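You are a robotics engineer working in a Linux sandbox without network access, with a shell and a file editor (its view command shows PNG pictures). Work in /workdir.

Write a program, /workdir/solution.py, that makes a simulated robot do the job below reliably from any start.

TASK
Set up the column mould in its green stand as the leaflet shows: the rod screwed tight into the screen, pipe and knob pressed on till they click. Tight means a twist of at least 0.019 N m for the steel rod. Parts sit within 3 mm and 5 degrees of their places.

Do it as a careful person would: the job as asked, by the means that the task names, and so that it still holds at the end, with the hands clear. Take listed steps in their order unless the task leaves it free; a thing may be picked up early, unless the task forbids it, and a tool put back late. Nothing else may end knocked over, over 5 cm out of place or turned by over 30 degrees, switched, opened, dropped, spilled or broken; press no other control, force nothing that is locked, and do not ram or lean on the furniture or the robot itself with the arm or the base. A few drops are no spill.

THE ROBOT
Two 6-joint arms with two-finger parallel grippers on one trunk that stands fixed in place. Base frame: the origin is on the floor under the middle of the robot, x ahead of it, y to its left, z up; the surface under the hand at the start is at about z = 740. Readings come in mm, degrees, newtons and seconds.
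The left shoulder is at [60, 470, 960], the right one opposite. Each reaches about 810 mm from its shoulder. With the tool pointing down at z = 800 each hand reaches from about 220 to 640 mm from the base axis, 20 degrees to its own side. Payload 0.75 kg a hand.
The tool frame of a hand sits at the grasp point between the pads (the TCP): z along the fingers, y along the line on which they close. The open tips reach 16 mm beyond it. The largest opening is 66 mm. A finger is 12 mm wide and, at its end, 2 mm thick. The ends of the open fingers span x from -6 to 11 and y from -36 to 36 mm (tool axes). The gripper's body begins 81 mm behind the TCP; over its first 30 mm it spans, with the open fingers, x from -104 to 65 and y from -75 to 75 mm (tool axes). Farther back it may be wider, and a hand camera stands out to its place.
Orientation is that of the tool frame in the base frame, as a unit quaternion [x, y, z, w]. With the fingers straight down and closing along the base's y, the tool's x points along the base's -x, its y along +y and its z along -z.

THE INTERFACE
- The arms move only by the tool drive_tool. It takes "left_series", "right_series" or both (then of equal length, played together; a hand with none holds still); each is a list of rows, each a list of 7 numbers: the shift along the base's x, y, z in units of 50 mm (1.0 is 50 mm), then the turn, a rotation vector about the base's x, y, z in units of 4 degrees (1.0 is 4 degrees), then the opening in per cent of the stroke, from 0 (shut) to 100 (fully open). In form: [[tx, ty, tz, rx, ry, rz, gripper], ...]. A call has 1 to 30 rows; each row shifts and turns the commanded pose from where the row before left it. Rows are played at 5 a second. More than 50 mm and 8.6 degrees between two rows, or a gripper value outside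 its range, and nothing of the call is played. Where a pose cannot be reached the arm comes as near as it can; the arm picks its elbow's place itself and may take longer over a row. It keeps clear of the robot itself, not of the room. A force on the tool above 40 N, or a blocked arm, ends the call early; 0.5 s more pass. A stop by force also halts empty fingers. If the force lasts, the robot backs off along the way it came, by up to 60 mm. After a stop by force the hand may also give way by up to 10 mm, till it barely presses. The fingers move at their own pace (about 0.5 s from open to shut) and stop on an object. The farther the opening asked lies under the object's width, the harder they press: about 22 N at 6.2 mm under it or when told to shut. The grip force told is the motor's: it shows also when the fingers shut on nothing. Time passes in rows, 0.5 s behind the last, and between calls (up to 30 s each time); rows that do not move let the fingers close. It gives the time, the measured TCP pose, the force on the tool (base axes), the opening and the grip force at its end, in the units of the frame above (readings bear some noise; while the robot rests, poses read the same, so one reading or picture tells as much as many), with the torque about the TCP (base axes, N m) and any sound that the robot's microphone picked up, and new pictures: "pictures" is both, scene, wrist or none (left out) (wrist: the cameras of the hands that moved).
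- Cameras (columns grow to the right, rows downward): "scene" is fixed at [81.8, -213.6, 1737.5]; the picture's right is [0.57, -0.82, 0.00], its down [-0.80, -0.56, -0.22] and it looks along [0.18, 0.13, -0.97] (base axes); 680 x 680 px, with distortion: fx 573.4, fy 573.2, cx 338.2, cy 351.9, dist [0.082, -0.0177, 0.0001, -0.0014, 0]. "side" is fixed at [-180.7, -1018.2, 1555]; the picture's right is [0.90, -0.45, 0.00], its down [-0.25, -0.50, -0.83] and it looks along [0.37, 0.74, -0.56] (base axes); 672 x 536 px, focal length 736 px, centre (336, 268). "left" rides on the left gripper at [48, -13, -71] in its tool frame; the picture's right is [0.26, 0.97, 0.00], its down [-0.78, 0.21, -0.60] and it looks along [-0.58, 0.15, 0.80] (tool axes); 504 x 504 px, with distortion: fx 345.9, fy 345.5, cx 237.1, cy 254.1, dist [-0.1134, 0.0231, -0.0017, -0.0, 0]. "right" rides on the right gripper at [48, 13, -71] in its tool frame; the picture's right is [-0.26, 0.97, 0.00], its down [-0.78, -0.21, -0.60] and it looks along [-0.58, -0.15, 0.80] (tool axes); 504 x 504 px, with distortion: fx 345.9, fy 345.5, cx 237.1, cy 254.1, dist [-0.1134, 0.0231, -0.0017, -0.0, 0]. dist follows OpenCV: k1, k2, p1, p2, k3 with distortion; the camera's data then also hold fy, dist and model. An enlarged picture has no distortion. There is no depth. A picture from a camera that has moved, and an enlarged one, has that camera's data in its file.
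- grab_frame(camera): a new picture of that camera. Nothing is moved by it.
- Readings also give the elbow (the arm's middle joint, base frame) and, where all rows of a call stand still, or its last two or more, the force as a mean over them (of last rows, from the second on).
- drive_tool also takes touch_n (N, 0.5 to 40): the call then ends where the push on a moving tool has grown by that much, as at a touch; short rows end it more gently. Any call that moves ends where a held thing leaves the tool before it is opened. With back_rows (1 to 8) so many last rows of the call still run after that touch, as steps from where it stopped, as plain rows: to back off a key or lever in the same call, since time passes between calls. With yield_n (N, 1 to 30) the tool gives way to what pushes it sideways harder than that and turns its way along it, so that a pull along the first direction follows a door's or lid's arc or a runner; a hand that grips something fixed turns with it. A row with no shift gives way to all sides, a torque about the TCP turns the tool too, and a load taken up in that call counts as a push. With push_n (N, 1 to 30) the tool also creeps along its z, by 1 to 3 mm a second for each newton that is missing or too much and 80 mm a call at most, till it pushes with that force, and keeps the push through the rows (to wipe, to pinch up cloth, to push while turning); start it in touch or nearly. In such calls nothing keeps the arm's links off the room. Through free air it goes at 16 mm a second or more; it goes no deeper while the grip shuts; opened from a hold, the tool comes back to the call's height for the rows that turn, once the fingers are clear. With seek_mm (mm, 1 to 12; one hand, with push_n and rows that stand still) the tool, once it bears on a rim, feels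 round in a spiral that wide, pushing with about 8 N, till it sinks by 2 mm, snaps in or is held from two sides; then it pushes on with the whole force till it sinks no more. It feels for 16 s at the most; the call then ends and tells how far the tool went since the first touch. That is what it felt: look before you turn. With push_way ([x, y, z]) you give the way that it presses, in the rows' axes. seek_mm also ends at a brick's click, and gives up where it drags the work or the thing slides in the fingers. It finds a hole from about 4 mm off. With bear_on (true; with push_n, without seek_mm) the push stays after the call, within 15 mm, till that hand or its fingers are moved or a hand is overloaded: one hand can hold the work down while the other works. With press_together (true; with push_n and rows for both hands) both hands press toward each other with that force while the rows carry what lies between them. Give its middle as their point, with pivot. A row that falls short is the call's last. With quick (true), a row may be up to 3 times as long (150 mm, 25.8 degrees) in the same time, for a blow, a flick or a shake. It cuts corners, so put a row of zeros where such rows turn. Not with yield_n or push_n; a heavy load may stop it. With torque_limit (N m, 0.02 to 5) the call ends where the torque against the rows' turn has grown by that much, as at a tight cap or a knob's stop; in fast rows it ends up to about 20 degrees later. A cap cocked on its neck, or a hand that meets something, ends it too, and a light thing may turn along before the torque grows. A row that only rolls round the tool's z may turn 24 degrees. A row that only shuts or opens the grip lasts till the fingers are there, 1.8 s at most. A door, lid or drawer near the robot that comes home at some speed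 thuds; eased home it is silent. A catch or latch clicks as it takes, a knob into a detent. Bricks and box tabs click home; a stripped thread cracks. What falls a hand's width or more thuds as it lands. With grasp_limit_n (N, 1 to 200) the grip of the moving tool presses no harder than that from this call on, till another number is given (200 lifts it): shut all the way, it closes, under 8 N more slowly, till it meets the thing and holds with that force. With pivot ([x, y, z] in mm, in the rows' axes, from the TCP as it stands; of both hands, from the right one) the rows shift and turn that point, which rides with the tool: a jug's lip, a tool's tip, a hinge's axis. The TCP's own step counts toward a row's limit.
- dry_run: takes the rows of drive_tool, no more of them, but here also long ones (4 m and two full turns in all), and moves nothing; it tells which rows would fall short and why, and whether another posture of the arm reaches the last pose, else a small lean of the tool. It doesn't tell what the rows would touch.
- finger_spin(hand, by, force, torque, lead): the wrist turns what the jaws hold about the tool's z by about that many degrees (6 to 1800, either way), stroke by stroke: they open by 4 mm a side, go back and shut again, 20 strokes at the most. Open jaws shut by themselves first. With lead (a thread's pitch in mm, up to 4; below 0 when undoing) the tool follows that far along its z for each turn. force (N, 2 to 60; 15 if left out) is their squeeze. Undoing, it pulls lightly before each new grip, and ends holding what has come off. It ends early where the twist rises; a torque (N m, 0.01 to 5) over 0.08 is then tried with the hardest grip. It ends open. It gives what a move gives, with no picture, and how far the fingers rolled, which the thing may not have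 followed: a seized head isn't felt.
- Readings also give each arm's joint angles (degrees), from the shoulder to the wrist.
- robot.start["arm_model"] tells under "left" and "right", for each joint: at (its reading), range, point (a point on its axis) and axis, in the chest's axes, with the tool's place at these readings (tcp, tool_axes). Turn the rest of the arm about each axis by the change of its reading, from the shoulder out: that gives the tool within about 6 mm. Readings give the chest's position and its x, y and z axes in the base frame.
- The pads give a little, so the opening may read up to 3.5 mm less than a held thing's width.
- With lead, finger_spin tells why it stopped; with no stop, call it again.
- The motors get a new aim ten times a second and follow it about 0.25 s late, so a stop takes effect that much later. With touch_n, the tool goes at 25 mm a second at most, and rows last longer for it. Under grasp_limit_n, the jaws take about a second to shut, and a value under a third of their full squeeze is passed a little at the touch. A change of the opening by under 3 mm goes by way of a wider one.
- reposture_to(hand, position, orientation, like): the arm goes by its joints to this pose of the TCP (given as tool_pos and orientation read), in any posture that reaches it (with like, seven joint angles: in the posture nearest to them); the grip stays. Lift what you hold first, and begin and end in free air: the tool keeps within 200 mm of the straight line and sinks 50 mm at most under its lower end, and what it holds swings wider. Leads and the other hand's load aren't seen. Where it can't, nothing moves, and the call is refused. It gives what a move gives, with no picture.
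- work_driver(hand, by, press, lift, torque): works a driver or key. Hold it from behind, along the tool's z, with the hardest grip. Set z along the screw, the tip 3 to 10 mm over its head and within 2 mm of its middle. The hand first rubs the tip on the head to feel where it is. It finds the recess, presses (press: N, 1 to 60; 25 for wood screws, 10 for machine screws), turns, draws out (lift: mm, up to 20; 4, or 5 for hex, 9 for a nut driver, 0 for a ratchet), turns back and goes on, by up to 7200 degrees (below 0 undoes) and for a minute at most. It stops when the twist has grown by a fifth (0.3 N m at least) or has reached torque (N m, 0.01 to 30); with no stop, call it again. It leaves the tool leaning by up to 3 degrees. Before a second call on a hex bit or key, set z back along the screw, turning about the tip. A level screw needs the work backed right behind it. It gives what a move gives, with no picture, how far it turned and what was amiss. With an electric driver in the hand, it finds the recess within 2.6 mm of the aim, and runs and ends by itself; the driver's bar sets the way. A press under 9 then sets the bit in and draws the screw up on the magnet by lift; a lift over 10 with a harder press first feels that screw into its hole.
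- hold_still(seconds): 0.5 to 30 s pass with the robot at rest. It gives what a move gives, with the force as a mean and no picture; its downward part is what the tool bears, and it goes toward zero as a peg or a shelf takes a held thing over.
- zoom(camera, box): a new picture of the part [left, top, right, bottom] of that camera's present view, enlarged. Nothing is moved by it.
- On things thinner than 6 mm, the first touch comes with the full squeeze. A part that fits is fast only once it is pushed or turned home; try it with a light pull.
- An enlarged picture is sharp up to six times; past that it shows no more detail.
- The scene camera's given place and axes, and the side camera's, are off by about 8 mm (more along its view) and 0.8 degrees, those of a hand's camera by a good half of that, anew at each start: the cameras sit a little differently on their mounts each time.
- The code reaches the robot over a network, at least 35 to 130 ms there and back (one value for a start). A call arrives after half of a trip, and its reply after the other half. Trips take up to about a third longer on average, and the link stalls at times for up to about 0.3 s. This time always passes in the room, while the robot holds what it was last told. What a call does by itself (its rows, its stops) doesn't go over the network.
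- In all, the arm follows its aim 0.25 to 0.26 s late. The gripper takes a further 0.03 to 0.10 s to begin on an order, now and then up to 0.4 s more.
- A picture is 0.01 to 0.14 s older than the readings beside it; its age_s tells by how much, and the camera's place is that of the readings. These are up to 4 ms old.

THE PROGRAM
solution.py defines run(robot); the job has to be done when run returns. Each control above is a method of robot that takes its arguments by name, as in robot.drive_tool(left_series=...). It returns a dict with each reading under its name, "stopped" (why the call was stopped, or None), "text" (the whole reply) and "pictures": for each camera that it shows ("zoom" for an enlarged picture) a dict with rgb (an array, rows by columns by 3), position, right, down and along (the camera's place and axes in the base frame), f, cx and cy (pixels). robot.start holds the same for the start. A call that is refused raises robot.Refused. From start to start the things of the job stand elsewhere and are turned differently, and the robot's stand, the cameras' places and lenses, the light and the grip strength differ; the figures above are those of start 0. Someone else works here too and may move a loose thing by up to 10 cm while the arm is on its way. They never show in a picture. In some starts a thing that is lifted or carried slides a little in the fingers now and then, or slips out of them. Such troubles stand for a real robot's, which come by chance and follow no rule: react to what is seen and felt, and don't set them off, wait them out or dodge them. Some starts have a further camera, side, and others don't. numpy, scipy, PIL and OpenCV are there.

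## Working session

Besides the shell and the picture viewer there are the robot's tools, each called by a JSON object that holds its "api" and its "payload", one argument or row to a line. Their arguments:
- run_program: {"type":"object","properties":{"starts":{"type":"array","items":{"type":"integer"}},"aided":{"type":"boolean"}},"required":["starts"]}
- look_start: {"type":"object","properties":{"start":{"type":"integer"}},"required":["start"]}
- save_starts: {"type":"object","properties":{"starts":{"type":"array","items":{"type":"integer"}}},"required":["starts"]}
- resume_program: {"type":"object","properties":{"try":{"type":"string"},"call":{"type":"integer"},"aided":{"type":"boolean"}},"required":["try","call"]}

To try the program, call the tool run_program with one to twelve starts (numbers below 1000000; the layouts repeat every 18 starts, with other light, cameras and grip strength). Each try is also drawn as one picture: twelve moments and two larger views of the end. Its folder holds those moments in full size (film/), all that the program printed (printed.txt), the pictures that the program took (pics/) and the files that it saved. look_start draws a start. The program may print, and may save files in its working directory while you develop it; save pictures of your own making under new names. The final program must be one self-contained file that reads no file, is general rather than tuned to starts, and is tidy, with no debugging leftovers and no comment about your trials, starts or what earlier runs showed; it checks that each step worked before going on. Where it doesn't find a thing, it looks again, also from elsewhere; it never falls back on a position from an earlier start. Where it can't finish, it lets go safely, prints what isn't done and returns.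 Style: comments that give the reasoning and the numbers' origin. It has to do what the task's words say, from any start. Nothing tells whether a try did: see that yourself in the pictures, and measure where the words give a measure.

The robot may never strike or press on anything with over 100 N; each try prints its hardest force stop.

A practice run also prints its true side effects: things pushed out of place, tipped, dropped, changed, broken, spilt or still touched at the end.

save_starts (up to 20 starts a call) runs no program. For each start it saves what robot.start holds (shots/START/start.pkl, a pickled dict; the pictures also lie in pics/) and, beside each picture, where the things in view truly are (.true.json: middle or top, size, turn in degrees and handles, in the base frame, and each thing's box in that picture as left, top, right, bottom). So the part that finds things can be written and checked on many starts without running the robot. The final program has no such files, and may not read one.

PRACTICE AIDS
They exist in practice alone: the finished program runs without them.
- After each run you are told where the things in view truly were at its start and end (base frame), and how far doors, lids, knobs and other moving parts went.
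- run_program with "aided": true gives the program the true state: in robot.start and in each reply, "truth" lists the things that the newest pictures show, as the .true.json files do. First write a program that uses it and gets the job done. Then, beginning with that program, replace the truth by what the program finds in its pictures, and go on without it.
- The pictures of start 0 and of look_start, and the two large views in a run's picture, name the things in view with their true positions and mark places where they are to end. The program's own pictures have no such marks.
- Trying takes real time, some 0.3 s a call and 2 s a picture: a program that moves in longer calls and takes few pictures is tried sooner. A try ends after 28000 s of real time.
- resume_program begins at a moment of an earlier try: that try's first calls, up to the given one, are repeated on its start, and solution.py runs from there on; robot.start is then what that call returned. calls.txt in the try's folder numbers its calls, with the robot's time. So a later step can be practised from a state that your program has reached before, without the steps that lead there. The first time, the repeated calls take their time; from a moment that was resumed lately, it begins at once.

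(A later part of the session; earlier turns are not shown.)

```bash
cd /workdir && cat src/a_head.py src/b_vision.py
```

```text
"""Sets up the column mould in its stand: cup, screen, rod, pipe, guide, collar and knob, as in the leaflet.

The fixed camera gives a map that is good to a centimetre or two. The fits leave 0.3 mm of play, and
the hands are read some millimetres and degrees off. So a held part and the place where it goes are
measured together in one picture of a hand camera, by laying the edges of their models on it; the
hand then only has to make a short step. Lengths are in mm and angles in degrees throughout.
"""
import re
from contextlib import suppress
from dataclasses import dataclass
from itertools import product

import cv2
import numpy as np
from scipy.spatial.transform import Rotation

TABLE = 740.0
UP = np.array([0.0, 0.0, 1.0])

# Every part is a solid of revolution. These are the half sections as (radius, height over the
# foot) in mm, counter-clockwise, measured on enlarged pictures of the kit.
SECTIONS = {
    "stand": [[(0, 0), (69.3, 0), (70, 0.7), (70, 6.8), (69.4, 8), (68, 9.1), (40, 15), (36, 23.6),
               (35.2, 24), (31.5, 24), (30, 22.5), (30, 14), (0, 14)]],
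    "cup": [[(0, 0), (28.3, 0), (29.3, 1), (29.3, 26), (27.5, 26), (26.3, 24.8), (26.3, 4), (0, 4)]],
    "screen": [[(0, 0), (22.25, 0), (22.25, 4), (7.9, 4), (7.9, 22), (3.4, 22), (3.4, 8), (0, 8)]],
    "rod": [[(0, 0), (2.1, 0), (3, 1.5), (3, 5), (4, 5), (4, 173.9), (2.9, 175), (0, 175)]],
    "pipe": [[(23, 0), (25, 0), (26, 1), (26, 109), (25, 110), (23, 110)]],
    "guide": [[(27.5, 0), (29.3, 0), (29.3, 19.9), (29, 20.6), (28.2, 20.9), (20.9, 20.9), (19.9, 19.9),
               (19.9, 10), (26.3, 10), (26.3, 1.2)],
              [(5.9, 10), (8.5, 10), (8.5, 12.9), (4.75, 12.9), (4.75, 11.2)]],
    "collar": [[(16.5, 0), (19.6, 0), (19.6, 10), (29.5, 26.4), (29.5, 39.5), (26.9, 39.5), (26.9, 26.4),
                (16.5, 10)]],
    "knob": [[(0, 0), (11, 0), (11, 8), (14, 9), (14, 18.2), (13.5, 20.1), (12.1, 21.5), (10.2, 22), (0, 22)]],
    "holder": [[(4.55, 16), (18, 16), (16.2, 46.3), (15.6, 47.5), (14.5, 48), (4.55, 48)]],
}
SECTIONS = {name: [np.array(s, float) for s in loops] for name, loops in SECTIONS.items()}
# The leaflet's order, with the height of each part's foot in the finished mould.
SEATS = {"stand": 0, "cup": 14, "screen": 18, "rod": 35, "pipe": 18, "guide": 118, "collar": 131, "knob": 198}
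ORDER = list(SEATS)
# The mould as far as it is built is a solid of revolution too. In finding it, cup, screen and rod
# only count as hiding other edges: their play would pass for a tilt.
STAGES = {"mould to " + last: [(name, loop + (0, SEATS[name])) for name in ORDER[:i + 1] for loop in SECTIONS[name]]
          for i, last in enumerate(ORDER)}
EDGED = SECTIONS | {stage: [loop for name, loop in loops if name not in ("cup", "screen", "rod")]
                    for stage, loops in STAGES.items()}
SECTIONS |= {stage: [loop for _, loop in loops] for stage, loops in STAGES.items()}
RADIUS = {name: np.vstack(loops)[:, 0].max() for name, loops in SECTIONS.items()}
HEIGHT = {name: np.vstack(loops)[:, 1].max() for name, loops in SECTIONS.items()}


class Trouble(Exception):
    """A step did not work."""


# ---------------------------------------------------------------- geometry

def unit(v):
    v = np.asarray(v, float)
    return v / np.maximum(np.linalg.norm(v, axis=-1, keepdims=True), 1e-12)


def norm(v):
    return np.linalg.norm(v, axis=-1)


def turn(degrees):
    """Rotation matrix of a rotation vector."""
    return Rotation.from_rotvec(degrees, degrees=True).as_matrix()


def turn_of(matrix):
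    """Rotation vector of a rotation matrix."""
    return Rotation.from_matrix(matrix).as_rotvec(degrees=True)


def angle(a, b):
    return np.degrees(np.arctan2(norm(np.cross(a, b)), np.dot(a, b)))


def swing(a, b):
    """The least rotation that takes direction a to direction b."""
    return turn(unit(np.cross(a, b)) * angle(a, b))


def basis(axis):
    """Rows: two directions across the axis, then the axis."""
    u = unit(np.cross([0, 1, 0] if abs(axis[1]) < 0.9 else [1, 0, 0], axis))
    return np.array([u, np.cross(axis, u), axis])


def heading(v):
    return np.degrees(np.arctan2(v[1], v[0]))


def level(degrees):
    """The level direction with that heading."""
    return np.array([np.cos(np.radians(degrees)), np.sin(np.radians(degrees)), 0.0])


def downward(yaw, lean=0.0):
    """Tool axes with the fingers down, leaning so that they point toward the heading yaw."""
    return turn(UP * yaw) @ turn([0, -lean, 0]) @ np.diag([-1.0, 1.0, -1.0])


@dataclass(frozen=True, eq=False)
class Body:
    """A part with the middle of its foot and the direction of its axis."""
    name: str
    foot: np.ndarray
    axis: np.ndarray

    def at(self, height):
        return self.foot + height * self.axis

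    def moved(self, shift, rotation=np.eye(3)):
        return Body(self.name, rotation @ self.foot + shift, rotation @ self.axis)

    def turned(self, degrees, point):
        rotation = turn(degrees)
        return self.moved(point - rotation @ point, rotation)

    def surface(self, margin=0.0):
        """Points on a cylinder round the part."""
        ring = np.array([level(a) for a in range(0, 360, 20)]) @ basis(self.axis) * (RADIUS[self.name] + margin)
        return np.vstack([ring + self.at(h) for h in np.linspace(0, HEIGHT[self.name], 4)])

    def motions(self, points, height):
        """How points of the part move for a mm of each shift, and a degree of each tilt about that height."""
        axes = basis(self.axis)
        return [*axes, *(np.radians(np.cross(a, points - self.at(height))) for a in axes[:2])]

    def offset(self, point):
        """A point's vector from the axis, and its height over the foot."""
        height = (point - self.foot) @ self.axis
        return point - self.at(height), height

    def takes(self, body, below, aside, tilt):
        """Whether another body's foot is below that height, within so many mm and degrees of the axis."""
        off, height = self.offset(body.foot)
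        return height < below and norm(off) < aside and angle(body.axis, self.axis) < tilt

    def seat(self, name):
        """A part as it is to sit in this mould."""
        return Body(name, self.at(SEATS[name]), self.axis)

# ---------------------------------------------------------------- pictures

ON_EDGE = 0.15  # the match of a point that is 2 px from a clear edge, or right on a faint one


class View:
    """A picture with its camera's model."""

    def __init__(self, picture):
        self.rgb = np.ascontiguousarray(picture["rgb"], np.uint8)
        self.pos = np.array(picture["position"], float)
        self.axes = Rotation.from_matrix([picture[k] for k in ("right", "down", "along")]).as_matrix()
        self.f = np.array([picture["f"], picture.get("fy", picture["f"])], float)
        self.centre = np.array([picture["cx"], picture["cy"]]) - 0.5  # counted from the first pixel's middle
        self.dist = np.array(picture.get("dist", np.zeros(5)), float)
        self.size = np.array(self.rgb.shape[1::-1])
        self.smooth = cv2.GaussianBlur(self.rgb.astype(np.float32), (0, 0), 0.7)
        self.blind = np.zeros(self.rgb.shape[:2], np.uint8)  # 1 where a finger is in the way

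    def project(self, points):
        local = (np.asarray(points, float) - self.pos) @ self.axes.T
        depth = np.maximum(local[..., 2], 1.0)
        x, y = local[..., 0] / depth, local[..., 1] / depth
        k1, k2, p1, p2, k3 = self.dist
        r2 = np.minimum(x * x + y * y, 2.0)  # the lens model only holds within the picture
        k = 1 + r2 * (k1 + r2 * (k2 + r2 * k3))
        bent = [x * k + 2 * p1 * x * y + p2 * (r2 + 2 * x * x), y * k + p1 * (r2 + 2 * y * y) + 2 * p2 * x * y]
        return np.stack(bent, -1) * self.f + self.centre

    def scale(self, point):
        """Pixels to the millimetre at a point."""
        return self.f[0] / max((point - self.pos) @ self.axes[2], 20.0)

    def sample(self, image, pixels):
        at = np.rint(np.clip(pixels, 0, self.size - 1)).astype(int)
        return image[at[..., 1], at[..., 0]]

    def shows(self, pixels):
        inside = ((pixels > 3) & (pixels < self.size - 4)).all(-1)
        return inside & (self.sample(self.blind, pixels) == 0)

    def normals(self, points, tangents):
        """Where edge points lie in the picture, and the edges' normals there."""
        pixels = self.project(points)
        return pixels, unit(self.project(points + 0.1 * tangents) - pixels)[:, ::-1] * [1, -1]

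    def effects(self, points, tangents, motions):
        """How far (px) each motion takes each edge point across its edge."""
        pixels, normals = self.normals(points, tangents)
        return np.stack([((self.project(points + 1e-3 * m) - pixels) * normals).sum(1) * 1e3 for m in motions], 1)

    def edges_along(self, pixels, normals, reach):
        """Along each normal: how far off (px) the clearest colour steps lie, and how clear (0 to 1)."""
        steps = np.arange(-reach - 3.5, reach + 3.51, 0.5)
        line = 0
        for aside in (-2, 0, 2):
            start = pixels + aside * normals[:, ::-1] * [1, -1]
            at = (start[:, None] + steps[:, None] * normals[:, None]).astype(np.float32)
            line = line + cv2.remap(self.smooth, at[..., 0], at[..., 1], cv2.INTER_CUBIC,
                                    borderMode=cv2.BORDER_REPLICATE) / 3
        slope = norm(line[:, 2:] - line[:, :-2])
        before, here, after = slope[:, 5:-7], slope[:, 6:-6], slope[:, 7:-5]
        # An edge stands out from the slope 3 px away, a shadow does not; grain reaches 2 grey levels.
        rise = np.maximum(here - np.minimum(slope[:, :-12], slope[:, 12:]) - 2, 0) * (here >= after) * (here > before)
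        vertex = np.clip(0.25 * (before - after) / np.minimum(before - 2 * here + after, -1e-6), -0.25, 0.25)
        best = np.argsort(-rise, 1)[:, :2 + reach // 4]
        return np.take_along_axis(steps[7:-7] + vertex, best, 1), np.take_along_axis(rise / (rise + 4), best, 1)

    def likely_shifts(self, points, tangents, slack, depth_slack, count=3):
        """The shifts, within the slack (mm), that best lay a set of edge points on edges."""
        middle = points.mean(0)
        scale, sight = self.scale(middle), unit(middle - self.pos)
        pixels, normals = self.normals(points, tangents)
        step = max(1.5, slack * scale / 16)
        soft = cv2.GaussianBlur(np.sqrt(self.smooth), (0, 0), 0.8 * step)  # the root lifts dark edges
        du, dv = (cv2.Sobel(soft, -1, *order) * step for order in ((1, 0), (0, 1)))
        side = np.arange(-np.ceil(slack * scale / step), slack * scale / step + 1) * step / scale
        across = np.stack(np.meshgrid(side, side), -1).reshape(-1, 2) @ self.axes[:2]
        growth = norm(self.project(points + sight) - pixels).mean()
        layers = int(min(6, np.ceil(depth_slack * growth / step)))
        shifts = np.vstack([across + d * sight for d in np.linspace(-depth_slack, depth_slack, 2 * layers + 1)])
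        at = self.project(points + shifts[:, None])
        du, dv = self.sample(du, at), self.sample(dv, at)
        normals = normals.astype(np.float32)
        over = norm(du * normals[:, :1] + dv * normals[:, 1:])
        along = norm(du * normals[:, 1:] - dv * normals[:, :1])
        score = ((over - along) / (over + along + 4) * self.shows(at)).sum(1)
        found = []
        for _ in range(count):
            best = score.argmax()
            found.append(shifts[best])
            score[norm(at[:, ::8] - at[best, ::8]).mean(1) < 2.5 * step] = -np.inf
        return found


def section_edges(section, eye):
    """Edge points of a solid of revolution seen from eye, in its own axes.

    Gives points, tangents and whether each is an outline (one face turned to the eye and one away)
    rather than a crease, which only shows by its shading.
    """
    along = np.roll(section, -1, 0) - section
    way = unit(along)
    around = (np.arange(96) + 0.5) * 2 * np.pi / 96
    far, bearing = np.hypot(*eye[:2]), np.arctan2(eye[1], eye[0])
    facing = (way[:, 1:] * (far * np.cos(around - bearing) - section[:, :1])
              - way[:, :1] * (eye[2] - section[:, 1:])) > 0
    rows = []
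    for i, (r, h) in enumerate(section):
        bend = np.degrees(np.arctan2(way[i - 1, 0] * way[i, 1] - way[i - 1, 1] * way[i, 0], way[i - 1] @ way[i]))
        outline = (facing[i] != facing[i - 1]) & (bend > 0)
        keep = (outline | (facing[i] & facing[i - 1] & (abs(bend) > 35))) & (r > 0)
        c, s = np.cos(around[keep]), np.sin(around[keep])
        rows.append(np.c_[r * c, r * s, h + 0 * c, -s, c, 0 * c, outline[keep]])
        if way[i, 1] > 0.1 and norm(along[i]) > 3:
            graze = (r + way[i, 0] / way[i, 1] * (eye[2] - h)) / max(far, 1e-6)
            count = int(norm(along[i]))
            rs, hs = (section[i] + (np.arange(count)[:, None] + 0.5) / count * along[i]).T
            for sign in (1, -1) if abs(graze) < 1 else ():
                c, s = np.cos(bearing + sign * np.arccos(graze)), np.sin(bearing + sign * np.arccos(graze))
                rest = np.tile([way[i, 0] * c, way[i, 0] * s, way[i, 1], 1], (count, 1))
                rows.append(np.c_[rs * c, rs * s, hs, rest])
    rows = np.vstack(rows)
    return rows[:, :3], rows[:, 3:6], rows[:, 6] > 0


def hides(body, eye, points):
    """Which points the body's rings and cones hide from the eye; a hit within 0.6 mm is the point's own face."""
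    axes = basis(body.axis)
    p = (points - body.foot) @ axes.T
    length, d = norm(eye - points), unit(eye - points) @ axes.T
    hit = np.zeros(len(p), bool)
    for section in SECTIONS[body.name]:
        for (r0, h0), (r1, h1) in zip(section, np.roll(section, -1, 0)):
            if h0 == h1:
                t = (h0 - p[:, 2]) / (d[:, 2] + 1e-12)
                r = norm(p[:, :2] + t[:, None] * d[:, :2])
                hit |= (t > 0.6) & (t < length) & ((r - r0) * (r - r1) < 0)
            elif max(r0, r1) > 0:
                k = (r1 - r0) / (h1 - h0)
                r = r0 + k * (p[:, 2] - h0)
                a = (d[:, :2] ** 2).sum(1) - (k * d[:, 2]) ** 2 + 1e-12
                b = (p[:, :2] * d[:, :2]).sum(1) - k * d[:, 2] * r
                square = b * b - a * ((p[:, :2] ** 2).sum(1) - r * r)
                for sign in (1, -1):
                    t = (sign * np.sqrt(np.maximum(square, 0)) - b) / a
                    h = p[:, 2] + t * d[:, 2]
                    hit |= (square > 1e-3) & (t > 0.6) & (t < length) & ((h - h0) * (h - h1) < 0)
    return hit


def visible_edges(view, body, others):
    """Like section_edges, in the base frame, for what neither the part itself nor the others hide."""
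    axes = basis(body.axis)
    eye = axes @ (view.pos - body.foot)
    points, tangents, outline = map(np.concatenate, zip(*(section_edges(s, eye) for s in EDGED[body.name])))
    # The screen's boss is a hexagon: good for hiding things, but not round.
    keep = (body.name != "screen") | (np.abs(norm(points[:, :2]) - 7.9) > 0.1)
    points, tangents = points @ axes + body.foot, tangents @ axes
    pixels = view.project(points)
    keep &= view.shows(pixels)
    # One point for each 4 px of edge, so that near and far count by their size in the picture.
    keep[1:] &= np.diff(np.cumsum(norm(np.diff(pixels, axis=0))) // 4, prepend=-1) > 0
    for solid in (body, *others):
        keep[keep] = ~hides(solid, view.pos, points[keep])
    return points[keep], tangents[keep], outline[keep]


def edge_step(view, points, tangents, weights, motions, reach, trust, expected):
    """The amounts of some motions that best lay edge points on the picture's edges within reach (px).

    trust (1 / spread) and expected tell what is known of the amounts beforehand. Rims have several
    edges side by side, so robust least squares start from many guesses. Also gives each point's match.
    """
    offsets, clear = view.edges_along(*view.normals(points, tangents), reach)
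    effect, prior = view.effects(points, tangents, motions), np.diag(trust ** 2)
    weights = weights * min(1, 50 / weights.sum())  # neighbouring points err together
    scatter = np.linalg.cholesky(np.linalg.inv(effect.T @ effect / len(points) / (reach / 4) ** 2 + prior))
    steps = np.random.default_rng(0).normal(size=(1 + 5 * (reach - 2), len(trust))) @ scatter.T
    steps[0] = 0
    for spread in np.geomspace(max(reach / 3, 1), 0.8, 7):
        miss = offsets - (steps @ effect.T)[..., None]
        match = clear / (1 + (miss / spread) ** 2)
        aims, match = offsets[np.arange(len(points)), match.argmax(2)], match.max(2)
        weighted = effect.T * (weights * match ** 2)[:, None]
        pull = weighted @ aims[..., None] + (prior @ expected)[:, None]
        steps = np.linalg.solve(weighted @ effect + prior, pull)[..., 0]
    best = np.argmax(match @ weights - norm((steps - expected) * trust) ** 2)
    return steps[best], match[best]


def first_guesses(view, guess, others, pivot, slack, height, tilt):
    """Yields the guess, upright and then tilted each way, shifted to where it meets most edges."""
    u, v, _ = basis(guess.axis)
    for way in (0 * u, u, -u, v, -v) if tilt > 1 else (0 * u,):
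        body = guess.turned(tilt * way, guess.at(pivot))
        points, tangents, outline = visible_edges(view, body, others)
        some = np.flatnonzero(outline)[::max(1, outline.sum() // 70)]
        if len(some):
            yield from map(body.moved, view.likely_shifts(points[some], tangents[some], slack, height))


def fit(view, guess, others=(), slack=4.0, height=None, tilt=3.0):
    """Fits a part's edges to a picture. Gives the body and the share of its outline that matched.

    slack and height (mm) and tilt (degrees) say how far off the guess may be; others may hide it.
    """
    height = slack if height is None else height
    trust = 1 / np.array([slack, slack, height, tilt, tilt])
    points, _, outline = visible_edges(view, guess, others)
    least = max(12, outline.sum() / 2)  # a pose that hides most of the outline would match too easily
    if outline.sum() < least:
        return guess, 0.0
    pivot = guess.offset(points[outline].mean(0))[1]
    best, best_score, best_share = guess, 0, 0.0
    for count, body in enumerate(first_guesses(view, guess, others, pivot, slack, height, tilt), 1):
        for reach in (14, 8, 4, 2):
            points, tangents, outline = visible_edges(view, body, others)
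            if outline.sum() < least:
                break
            axes, middle, weights = basis(body.axis), body.at(pivot), np.where(outline, 1.0, 0.2)
            back = np.r_[axes @ (guess.at(pivot) - middle), axes[:2] @ np.degrees(np.cross(body.axis, guess.axis))]
            step, match = edge_step(view, points, tangents, weights, body.motions(points, pivot), reach, trust, back)
            body = body.turned(step[3:] @ axes[:2], middle).moved(step[:3] @ axes)
        else:
            score = np.average(match, weights=weights) - 0.01 * norm(back * trust) ** 2
            if score > best_score:
                best, best_score, best_share = body, score, np.mean(match[outline] > ON_EDGE)
        if count % 3 == 0 and best_share > 0.95 - 0.015 * count:  # good enough to spare the other tilts
            break
    return best, best_share


def doubt(view, body, others):
    """The variance (square mm) that a fit would leave in the place of the body's top.

    Errors of neighbouring edge points go together, so each is taken to be as bad as 2 px.
    """
    points, tangents, outline = visible_edges(view, body, others)
    effect = view.effects(points, tangents, body.motions(points, HEIGHT[body.name]))[outline] / 2
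    return np.trace(np.linalg.inv(effect.T @ effect + np.diag([0.02, 0.02, 0.02, 0.3, 0.3]))[:3, :3])
```

```bash
cd /workdir && cat src/c_arm.py src/d_find.py
```

```text
# ---------------------------------------------------------------- the arms

# A hand camera's nominal place and axes in the right tool's frame (the left is its mirror image).
CAMERA_PLACE = np.array([48.05, 12.83, -70.83])
CAMERA_AXES = np.array([[-0.2562, 0.9666, 0.0004], [-0.7758, -0.2054, -0.5966], [-0.5766, -0.1531, 0.8026]])
# The three straight edges that outline a finger in that camera: (x, distance outward from the pad, z).
FINGER_EDGES = np.array([[(8.40, 3.42, 14), (17.51, 21.83, -30)],
                         [(-0.5, 0, 16.42), (6.5, 0, 16.66)],
                         [(-2.74, 0.22, 14), (-21.96, 5.52, -40)]])
# A box round a finger, likewise: corners at the tip, then at the root.
FINGER_HULL = np.array([[(8, 0, 16.6), (8, 2.5, 16.6), (-2, 2.5, 16.6), (-2, 0, 16.6)],
                        [(23.7, 7.5, -60), (23.7, 34.4, -60), (-29, 34.4, -60), (-29, 7.5, -60)]])
# Balls (x, y, z, radius) round a finger, and round the rail, camera, camera housing and motor.
FINGER_BALLS = np.array([(3, 3, 8, 8), (2, 10, -20, 17), (0, 17, -55, 26.0)])
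HAND_BALLS = np.array([(0, 50, -108, 30), (0, -50, -108, 30), (48, 13, -76, 20), (-76, 0, -108, 32),
                       (-35, 0, -112, 30), (0, 0, -112, 34), (0, 0, -150, 42.0)])
FINGERTIPS = np.array([3.0, 0.0, 16.6])  # the point between them, in the tool frame
STROKE = 66.0                            # the largest opening
LINK, HAND = 303.0, 200.0                # upper arm or forearm, and wrist to TCP, from the arm model
JOINTS = [0, 1, 3, 4, 5, 6]              # the third of the seven readings is a dummy
SHOULDER = 1                             # the joint that lifts the upper arm
# Measured by creeping each joint to and fro: how far (degrees) its aim must lead it before
# friction gives way, and its motor's torque (N m) for each degree of lead.
PLAY = np.array([0.13, 1.0, 0.22, 0.1, 0.14, 0.12])
STIFFNESS = np.array([4.0, 2.3, 10.0, 1.2, 2.8, 0.6])
# What may be added (mm) to a small step's command to make up for friction.
ALLOWANCES = np.random.default_rng(0).normal(size=(20000, 3)) * np.linspace(0, 1, 20000)[:, None] * [3, 3, 5]


class Arm:
    """One arm with its camera.

    The hand truly lies some millimetres and degrees from where it is read. So whatever it works on
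    is measured with its own camera, and its tilt is corrected by things that stand upright.
    """

    def __init__(self, robot, side, sounds):
        self.robot, self.side, self.sounds = robot, side, sounds
        start = robot.start
        model, chest = start["arm_model"][side], np.array(start["chest position"])
        self.zero = np.array(model["at"])[JOINTS]
        self.pivots = np.array(model["point"])[JOINTS] + chest
        self.hinges = unit(np.array(model["axis"])[JOINTS])
        self.zero_pos = np.array(model["tcp"]) + chest
        self.zero_rot = Rotation.from_matrix(np.transpose(model["tool_axes"])).as_matrix()
        self.shoulder = self.pivots[SHOULDER]
        self.skew = np.eye(3)  # turns the tool's axes as read into the true ones
        self.read(start)
        self.aim = self.q      # the commanded pose, as joint angles
        self.load = None       # the held part, in the tool frame
        self.grip = STROKE
        self.sign = 1 if side == "right" else -1
        mirror = np.diag([1, self.sign, 1])
        self.camera_place = mirror @ CAMERA_PLACE
        self.camera_axes = np.diag([self.sign, 1, 1]) @ Rotation.from_matrix(CAMERA_AXES).as_matrix() @ mirror

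    def call(self, control, **arguments):
        """Calls one of the robot's controls, and notes the clicks that it heard meanwhile."""
        reply = getattr(self.robot, control)(**arguments)
        self.sounds.extend(re.findall("snap|pop", "".join(re.findall("heard.*", reply["text"]))))
        return reply

    def read(self, reply):
        self.reply = reply
        self.pos = np.array(reply[self.side + "_tool_pos"], float)
        self.rot = self.skew @ Rotation.from_quat(reply[self.side + "_orientation"]).as_matrix()
        self.width = reply[self.side + "_width"]
        self.q = self.solve(self.pos, self.rot, np.array(reply[self.side + "_joint angles"])[JOINTS])
        # The force reading stands for the first three motors' torques (as if it acted at the wrist),
        # the torque reading for the last three. That tells how far each motor's aim leads its joint.
        jacobian = self.jacobian([0, 0, -HAND])
        self.lead = -np.r_[reply[self.side + "_ft_force"] @ np.degrees(jacobian[:3, :3]) / 1000,
                           reply[self.side + "_torque"] @ self.skew.T @ jacobian[3:, 3:]] / STIFFNESS

    def sag(self):
        """How far each joint hangs off its aim without that showing as a force."""
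        return self.toward(*self.forward(self.aim - self.lead)[:2], self.q, damping=0.01)

    def forward(self, q):
        """Tool position, axes and Jacobian (mm and degrees for each degree) at joint angles q."""
        rot, shift, hinges, pivots = np.eye(3), np.zeros(3), [], []
        for hinge, pivot, step in zip(self.hinges, self.pivots, turn(self.hinges * (q - self.zero)[:, None])):
            hinges.append(rot @ hinge)
            pivots.append(rot @ pivot + shift)
            shift = shift + rot @ (pivot - step @ pivot)
            rot = rot @ step
        pos = rot @ self.zero_pos + shift
        jacobian = np.c_[np.radians(np.cross(hinges, pos - np.array(pivots))), hinges @ self.skew.T].T
        return pos, self.skew @ rot @ self.zero_rot, jacobian

    def jacobian(self, point):
        """The present Jacobian of a point that rides with the tool."""
        jacobian = self.forward(self.q)[2]
        jacobian[:3] += np.radians(np.cross(jacobian[3:].T, self.rot @ point)).T
        return jacobian

    def push(self):
        """The least force (N) with which the tool presses down: the shoulder's, less its friction."""
        return 1000 * (STIFFNESS * (self.lead - PLAY))[SHOULDER] / norm((self.pos - self.shoulder)[:2])

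    def toward(self, pos, rot, q, damping=0.001):
        """The joints' step from q toward a pose. The damping keeps it small where the wrist is straight."""
        p, r, jacobian = self.forward(q)
        error = np.r_[pos - p, turn_of(rot @ r.T)]
        return np.linalg.solve(jacobian.T @ jacobian + damping * np.eye(6), jacobian.T @ error)

    def solve(self, pos, rot, q):
        """The joint angles near q that give a pose."""
        for _ in range(30):
            step = self.toward(pos, rot, q)
            if np.abs(step).max() < 0.0005:
                break
            q = q + step * min(1, 15 / np.abs(step).max())
        return q

    def drive(self, aims, most_turn=8.4):
        """Plays a list of joint aims as rows; a leap is split to keep within a row's 50 mm and 8.6 degrees."""
        rows = []
        pos, rot, _ = self.forward(self.aim)
        for aim in aims:
            p, r, _ = self.forward(aim)
            shift, spin = p - pos, self.skew.T @ turn_of(r @ rot.T)
            count = int(max(norm(shift) / 48, norm(spin) / most_turn)) + 1
            row = [*(shift / 50 / count), *(spin / 4 / count), np.clip(100 * self.grip / STROKE, 0, 100)]
            rows += [[float(v) for v in row]] * count
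            pos, rot = p, r
        self.aim = aims[-1]
        for i in range(0, len(rows), 30):
            self.read(self.call("drive_tool", **{self.side + "_series": rows[i:i + 30]}))
            if self.reply["stopped"]:
                self.aim = self.q
                raise Trouble(self.reply["stopped"])
        if "out of reach" in self.reply["text"]:  # the commanded pose then stays where the arm got to
            self.aim = self.q

    def unwind(self):
        """Takes the present pose anew if the forearm has rolled over on the way past a straight wrist."""
        if abs(self.q[3]) > 90:
            like = [*self.reply[self.side + "_joint angles"][:4], 0, 90, 0]
            self.read(self.call("reposture_to", hand=self.side, position=self.reply[self.side + "_tool_pos"],
                                orientation=self.reply[self.side + "_orientation"], like=like))
            self.aim = self.q

    def follow(self, poses, pace=25.0):
        """Goes straight from pose to pose at pace mm a row, each joint's aim leading it by its play."""
        q, lead, sag, aims = self.q, self.lead, self.sag(), []
        for (start, start_rot), (pos, rot) in zip([(self.pos, self.rot)] + poses, poses):
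            shift, spin = pos - start, turn_of(rot @ start_rot.T)
            count = int(max(norm(shift) / pace, norm(spin) / 7)) + 1
            for share in np.arange(1, count + 1) / count:
                last, q = q, self.solve(start + share * shift, turn(share * spin) @ start_rot, q)
                lead = np.clip(lead + 4 * PLAY * (q - last), -PLAY, PLAY)
                aims.append(q + sag + lead)
        self.drive(aims + aims[-1:])

    def move(self, pos, rot=None, pace=25.0):
        self.follow([(pos, self.rot if rot is None else rot)], pace)

    def links(self, pos, rot):
        """Where elbow and wrist are at a tool pose."""
        wrist = pos - HAND * rot[:, 2]
        way, span = unit(wrist - self.shoulder), norm(wrist - self.shoulder)
        rise = np.sqrt(max(LINK ** 2 - span ** 2 / 4, 0))
        return (self.shoulder + wrist) / 2 + rise * unit(UP - way * way[2]), wrist

    def strain(self, pos, rot):
        """0 for an easy pose, 1 for an awkward one.

        It soars toward a straight elbow or wrist, toward the robot's own deck, and toward the
        shoulder's stop, which keeps the upper arm 9 degrees above level.
        """
        elbow, wrist = self.links(pos, rot)
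        span, forearm = norm(wrist - self.shoulder), unit(wrist - elbow)
        bend = np.degrees(np.arcsin(-rot[:, 2] @ unit(UP - forearm * forearm[2])))
        beyond = np.maximum([span - 580, (200 - pos[0]) / 10, 5 * (angle(elbow - self.shoulder, UP) - 77)], 0)
        return max(span - 470, 0) ** 2 / 80 ** 2 + max(25 - bend, 0) ** 3 / 10 ** 3 + beyond.sum()

    def balls(self, pos, rot, width):
        """Balls (x, y, z, radius) that cover hand, forearm and load at a tool pose."""
        fingers = FINGER_BALLS + [0, width / 2, 0, 0]
        balls = [HAND_BALLS * [1, self.sign, 1, 1], fingers, fingers * [1, -1, 1, 1]]
        if self.load:
            radius, height = RADIUS[self.load.name], HEIGHT[self.load.name]
            balls += [[*self.load.at(h), radius] for h in np.arange(min(radius, height) * 0.7, height, 20)]
        balls = np.vstack(balls)
        balls[:, :3] = balls[:, :3] @ rot.T + pos
        return np.vstack([balls, np.c_[np.linspace(*self.links(pos, rot), 7), np.full(7, 45)]])

    def nudge(self, point, shift):
        """Shifts a point that rides with the tool a little, by the command that friction spoils least.

        The commanded axes stay as they are: they would follow late, and by jumps of half a degree.
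        """
        lead = np.clip(1.3 * self.lead, -PLAY, PLAY)  # a joint comes to rest a little within its play
        lead = lead + (shift + ALLOWANCES) @ np.linalg.inv(self.jacobian(np.zeros(3)))[:, :3].T
        error = (lead - np.clip(lead, -PLAY, PLAY)) @ self.jacobian(point)[:3].T - shift
        shift = shift + ALLOWANCES[np.argmin((error ** 2 + (0.2 * ALLOWANCES) ** 2) @ [1, 1, 0.25])]
        pos, rot, _ = self.forward(self.aim)
        path = np.linspace(pos, pos + shift, 2 + int(norm(shift) / 6))[1:]
        self.drive([self.solve(p, rot, self.aim) for p in path])

    def pressing(self, point, force):
        """The lead of the joints' aims that presses a point of the tool down with a force (N)."""
        return np.r_[-force * np.degrees(self.jacobian(point)[2, :3]) / 1000 / STIFFNESS[:3], 0, 0, 0]

    def bear(self, point, force, shift=0.0):
        """Presses harder by that force (N); a shift takes back what the soft joints have let it drift."""
        step = self.pressing(point, force) + self.solve(self.pos + shift, self.rot, self.q) - self.q
        self.drive([self.aim + step / 2, self.aim + step])

    def relax(self):
        """Stops pressing and pulling."""
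        self.move(self.pos)

    def feed(self, point, line, height, force=3.0, step=3.0):
        """Lowers a point of the tool along a body's axis; gives its last height over that body's foot.

        It ends at the height asked, at a click, or pressing with that force (N). It goes down by
        step (mm) at a time, and by less while it is off the axis by over a third of that.
        """
        snaps, lag = self.sounds.count("snap"), 0.0
        miss, now = line.offset(self.pos + self.rot @ point)
        for _ in range(60):
            stalled = lag > 2.5
            if now < height + 0.5 or self.sounds.count("snap") > snaps or self.push() > force + (0 if stalled else 3):
                break
            if stalled:  # take up the play, then press harder by stages: 1.5 N is 2 mm in free air
                ahead = 0
                self.bear(point, max(-self.push(), min(0.5 * self.push(), force - self.push())) + 1.5, -0.6 * miss)
            else:
                ahead = min(step * np.clip((step / 3 / (norm(miss) + 1e-6)) ** 2, 0.2, 1), now - height)
                self.nudge(point, -ahead * line.axis - 0.9 * max(norm(miss) - 0.3, 0) * unit(miss))
            last, (miss, now) = now, line.offset(self.pos + self.rot @ point)
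            lag = np.clip(lag + 0.7 * ahead - max(last - now, 0), 0, 4)
        return now

    def screw(self, held, line, degrees, force):
        """Rolls a body (tool frame) clockwise about another's axis, pressing down. Gives the mean twist (N m)."""
        twists = []
        for _ in range(int(degrees / 39)):  # five rows at a time, then drift, tilt and push are partly put right
            body = self.from_tool(held)
            foot = body.foot - 0.5 * line.offset(body.foot)[0]
            rot = turn(-39 * line.axis) @ turn(0.25 * turn_of(swing(body.axis, line.axis))) @ self.rot
            step = self.solve(foot - rot @ held.foot, rot, self.q) - self.q
            step += self.pressing(held.foot, 0.6 * (force - self.push()))
            self.drive(list(self.aim + np.linspace(0, step, 6)[1:]))
            twists.append(self.reply[self.side + "_torque"][2])
        return np.mean(twists)

    def stir(self, shift, radius):
        """Goes on by a shift, and round that place in a widening spiral."""
        path = [shift * min(i / 2, 1) + level(60 * i) * radius * min(i / 7, 1) for i in range(1, 15)] + [shift]
        self.follow([(self.pos + p, self.rot) for p in path], pace=2)

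    def roll_to(self, degrees):
        """Turns the last joint alone, which may go by 24 degrees a row."""
        aims = np.linspace(self.aim, np.r_[self.aim[:5], degrees], 2 + int(abs(degrees - self.aim[5]) / 20))
        self.drive([*aims[1:], aims[-1]], most_turn=24)

    def true_roll(self):
        """Makes the tool roll without wobble.

        The commanded pose is never told, and the record of it is a degree or so askew. In the tool's
        frame that error stays the same all the way round, while the sag averages out.
        """
        for way in (1, -1):
            errors = []
            for degrees in (-135, -45, 45, 135):
                self.roll_to(way * degrees)
                pos, rot, _ = self.forward(self.aim)
                errors.append(turn_of(rot.T @ self.rot))
            self.aim = self.solve(pos, rot @ turn(np.mean(errors, 0)), self.aim)

    def set_grip(self, width):
        self.grip = width
        self.drive([self.aim] * 3)

    def to_tool(self, body):
        return body.moved(-self.rot.T @ self.pos, self.rot.T)

    def from_tool(self, body):
        return body.moved(self.pos, self.rot)

    def lean(self):
        """How far (degrees) the hand leans when its load is upright."""
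        return np.degrees(np.arctan2(-self.load.axis[0], -self.load.axis[2]))

    def depth(self):
        """How far (mm) the fingertips reach down past the top of the load."""
        return HEIGHT[self.load.name] - self.load.offset(FINGERTIPS)[1]

    def holding(self, line, height, rot):
        """The pose, near the axes rot, at which the load stands at a height on a body's axis."""
        rot = swing(rot @ self.load.axis, line.axis) @ rot
        return line.at(height) - rot @ self.load.foot, rot

    def poise(self, line, height):
        """Brings the load there from above, which leaves the joints' friction as a feed needs it."""
        for rise in (10, 0):
            self.move(*self.holding(line, height + rise, self.rot), pace=12)

    def level_by(self, body):
        """Corrects the tool's tilt by a part that stands upright; gives that part anew."""
        seen, fix = self.to_tool(body), swing(body.axis, UP)
        if norm(turn_of(fix @ self.skew)) < 8:  # a hand is off by up to 6 degrees; beyond, the part leans
            self.skew, self.rot = fix @ self.skew, fix @ self.rot
        return self.from_tool(seen)

    def view(self, picture, pose=None):
        """A hand picture with its calibrated place at a tool pose, blind where the fingers are."""
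        view, (pos, rot) = View(picture), pose or (self.pos, self.rot)
        view.pos, view.axes = pos + rot @ self.camera_place, self.camera_axes @ rot.T
        for side in (1, -1):
            slices = (np.linspace(*FINGER_HULL, 8) + [0, self.width / 2, 0]) * [1, side, 1]
            pixels = np.clip(view.project(slices @ rot.T + pos), -2e4, 2e4).astype(np.int32)
            for i in range(7):
                cv2.fillConvexPoly(view.blind, cv2.convexHull(pixels[i:i + 2].reshape(-1, 2)), 1)
        view.blind = cv2.dilate(view.blind, np.ones((2 * int(view.f[0] / 85) + 1,) * 2, np.uint8))
        return view

    def look(self):
        self.picture = self.call("grab_frame", camera=self.side)["pictures"][self.side]
        return self.view(self.picture)

    def look_closely(self, *bodies):
        """An enlarged picture that frames these parts."""
        wide = self.view(self.picture)
        points = np.vstack([b.surface(margin=6) for b in bodies])
        pixels = np.clip(wide.project(points), 0, wide.size)
        half = np.clip(np.ptp(pixels, axis=0).max() / 2, wide.size[0] / 12, wide.size[0] / 2)
        middle = np.clip((pixels.min(0) + pixels.max(0)) / 2, half, wide.size - half)
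        box = [int(v) for v in (*(middle - half), *(middle + half))]
        return self.view(self.call("zoom", camera=self.side, box=box)["pictures"]["zoom"])

    def calibrate(self):
        """Finds how the camera sits on its mount from the outlines of the open fingers. True if it did."""
        view = self.look()
        view.pos, view.axes, view.blind[:] = self.camera_place, self.camera_axes, 0
        lines = [(edge + [0, self.width / 2, 0]) * [1, side, 1] for edge in FINGER_EDGES for side in (1, -1)]
        points = np.vstack([np.linspace(a, b, 20) for a, b in lines])
        tangents = np.repeat([unit(b - a) for a, b in lines], 20, 0)
        seen = view.shows(view.project(points))
        view.pos = view.pos - view.likely_shifts(points[seen], tangents[seen], 11, 16, count=1)[0]
        twist = np.zeros(3)
        for reach in (10, 6, 3, 2, 2):
            seen = view.shows(view.project(points))
            motions = [*np.eye(3), *(np.radians(np.cross(a, points - view.pos)) for a in np.eye(3))]
            step, match = edge_step(view, points, tangents, seen, motions, reach,
                                    np.repeat([0.02, 0.7], 3), np.r_[0, 0, 0, -twist])
            twist += step[3:]
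            view.pos, view.axes = view.pos - step[:3], view.axes @ turn(step[3:])
        if np.mean(match[seen] > ON_EDGE) < 0.75:
            return False
        self.camera_place, self.camera_axes = view.pos, view.axes
        return True



# ---------------------------------------------------------------- finding things by colour

# Hue (degrees), how far it may stray, and least saturation, all relative to the grey of the table.
PAINTS = {"stand": (151, 25, 0.15), "screen": (32, 13, 0.55), "guide": (207, 20, 0.3),
          "collar": (53, 9, 0.6), "knob": (3, 14, 0.4), "holder": (39, 9, 0.28)}
# The black cup and the white pipe go by their least brightness against the table, as a logarithm.
CONTRASTS = {"cup": -0.6, "pipe": 0.4}
# Half the width of what is sure to have that colour, and of all of it: the holder's foot is square.
FOOTPRINT = {name: (0.9 * r, r) for name, r in RADIUS.items()} | {"holder": (40, 64)}


def grid(low, high, step):
    """Points on the table."""
    x, y = np.meshgrid(*(np.arange(a, b, step) for a, b in zip(low[:2], high[:2])), indexing="ij")
    return np.stack([x, y, np.full(x.shape, TABLE)], -1)


AREA_STEP = 5
AREA = grid((170, -600), (800, 600), AREA_STEP)  # all that the hands can reach in front of the robot
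MIDDLE = grid((330, -300), (520, 300), 10)       # where most of what shows is sure to be table


class Colours:
    """A picture's colours relative to the table's, which takes out exposure and colour cast."""

    def __init__(self, view, table):
        self.view = view
        logs, pixels = np.log(view.smooth + 8), view.project(table.reshape(-1, 3))
        seen = view.shows(pixels)
        logs -= np.median(view.sample(logs, pixels[seen] if seen.any() else pixels), 0)
        red, yellow = logs @ [1, -0.5, -0.5], logs @ [0, 0.866, -0.866]
        self.light, self.saturation = logs.mean(-1), np.hypot(red, yellow)
        self.hue = np.degrees(np.arctan2(yellow, red))

    def spot(self, name, places):
        """Of these places, the few where the part's colour is best ringed by bare table, and how well (0 to 1)."""
        view, places = self.view, places.reshape(-1, 1, 3)
        ring = np.array([level(a) for a in range(0, 360, 15)])
        # The outline runs round the foot on the near side and round the top on the far side.
        rise = np.clip(0.5 + 2 * unit((places - view.pos) * [1, 1, 0])[:, 0] @ ring.T, 0, 1)[..., None]
        top = UP * (10 if name in ("stand", "holder", "screen") else HEIGHT[name])
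        inner, outer = FOOTPRINT[name]
        on = view.project(places + inner * ring + top)
        off = view.project(np.hstack([places + (outer + gap) * ring + rise * top for gap in (10, 18)]))

        # Bare table is grey and, shadows allowed for, as light as the rest of the ring.
        light = view.sample(self.light, off)
        ground = np.clip(np.median(light, 1, keepdims=True), -0.5, 0.3)
        bare = (np.abs(light - ground + 0.07) < 0.27) & (view.sample(self.saturation, off) < 0.15)
        spread = np.ones((2 * int(2.5 * view.scale(places.mean((0, 1))) + 0.8) + 1,) * 2, np.uint8)
        if name in PAINTS:
            hue, stray, saturation = PAINTS[name]
            mask = (np.abs((self.hue - hue + 180) % 360 - 180) < stray) & (self.saturation > saturation)
            painted = view.sample(cv2.dilate(mask.astype(np.uint8), spread), on)
        else:
            contrast = CONTRASTS[name]
            extreme = view.sample(cv2.dilate(np.where(self.saturation < 0.2, self.light / contrast, -9), spread), on)
            painted = extreme - ground / contrast > 1

        def share(good, pixels):
            seen = view.shows(pixels)
            return (good * seen).sum(1) / np.maximum(seen.sum(1), 0.6 * seen.shape[1])

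        score = share(painted, on) ** 3 * share(bare, off) ** 1.5
        found = []
        while len(found) < 4 and score.max() > 0.2:
            away = norm(places[:, 0] - places[score.argmax(), 0])
            plateau = (score >= 0.9 * score.max()) & (away < 25)
            found.append((Body(name, places[plateau, 0].mean(0), UP), score.max()))
            score[away < outer + 20] = 0
        return found

    def find(self, name, places):
        """The part, roughly, if it stands at one of these places."""
        found, least = None, 0.4
        for body, score in self.spot(name, places):
            if name not in PAINTS:  # there is much else that is black or white, so the shape must match too
                body, share = fit(self.view, body, slack=8, height=3, tilt=0.5)
                score *= 1.8 * share ** 2
            if score > least:
                found, least = body, score
        return found

    def room(self, things):
        """For each point of the area: how far (mm) it is to what is neither table nor one of the things."""
        view = self.view
        free = ((np.abs(self.light + 0.05) < 0.4) & (self.saturation < 0.15)).astype(np.uint8)
        for body in things:
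            outline = body.surface(margin=FOOTPRINT[body.name][1] - RADIUS[body.name] + 15)
            cv2.fillConvexPoly(free, cv2.convexHull(view.project(outline).astype(np.int32)), 1)
        pixels = view.project(AREA)
        free = cv2.medianBlur(view.sample(free, pixels) * view.shows(pixels), 3)
        return cv2.distanceTransform(np.pad(free, 1), cv2.DIST_L2, 5)[1:-1, 1:-1] * AREA_STEP
```

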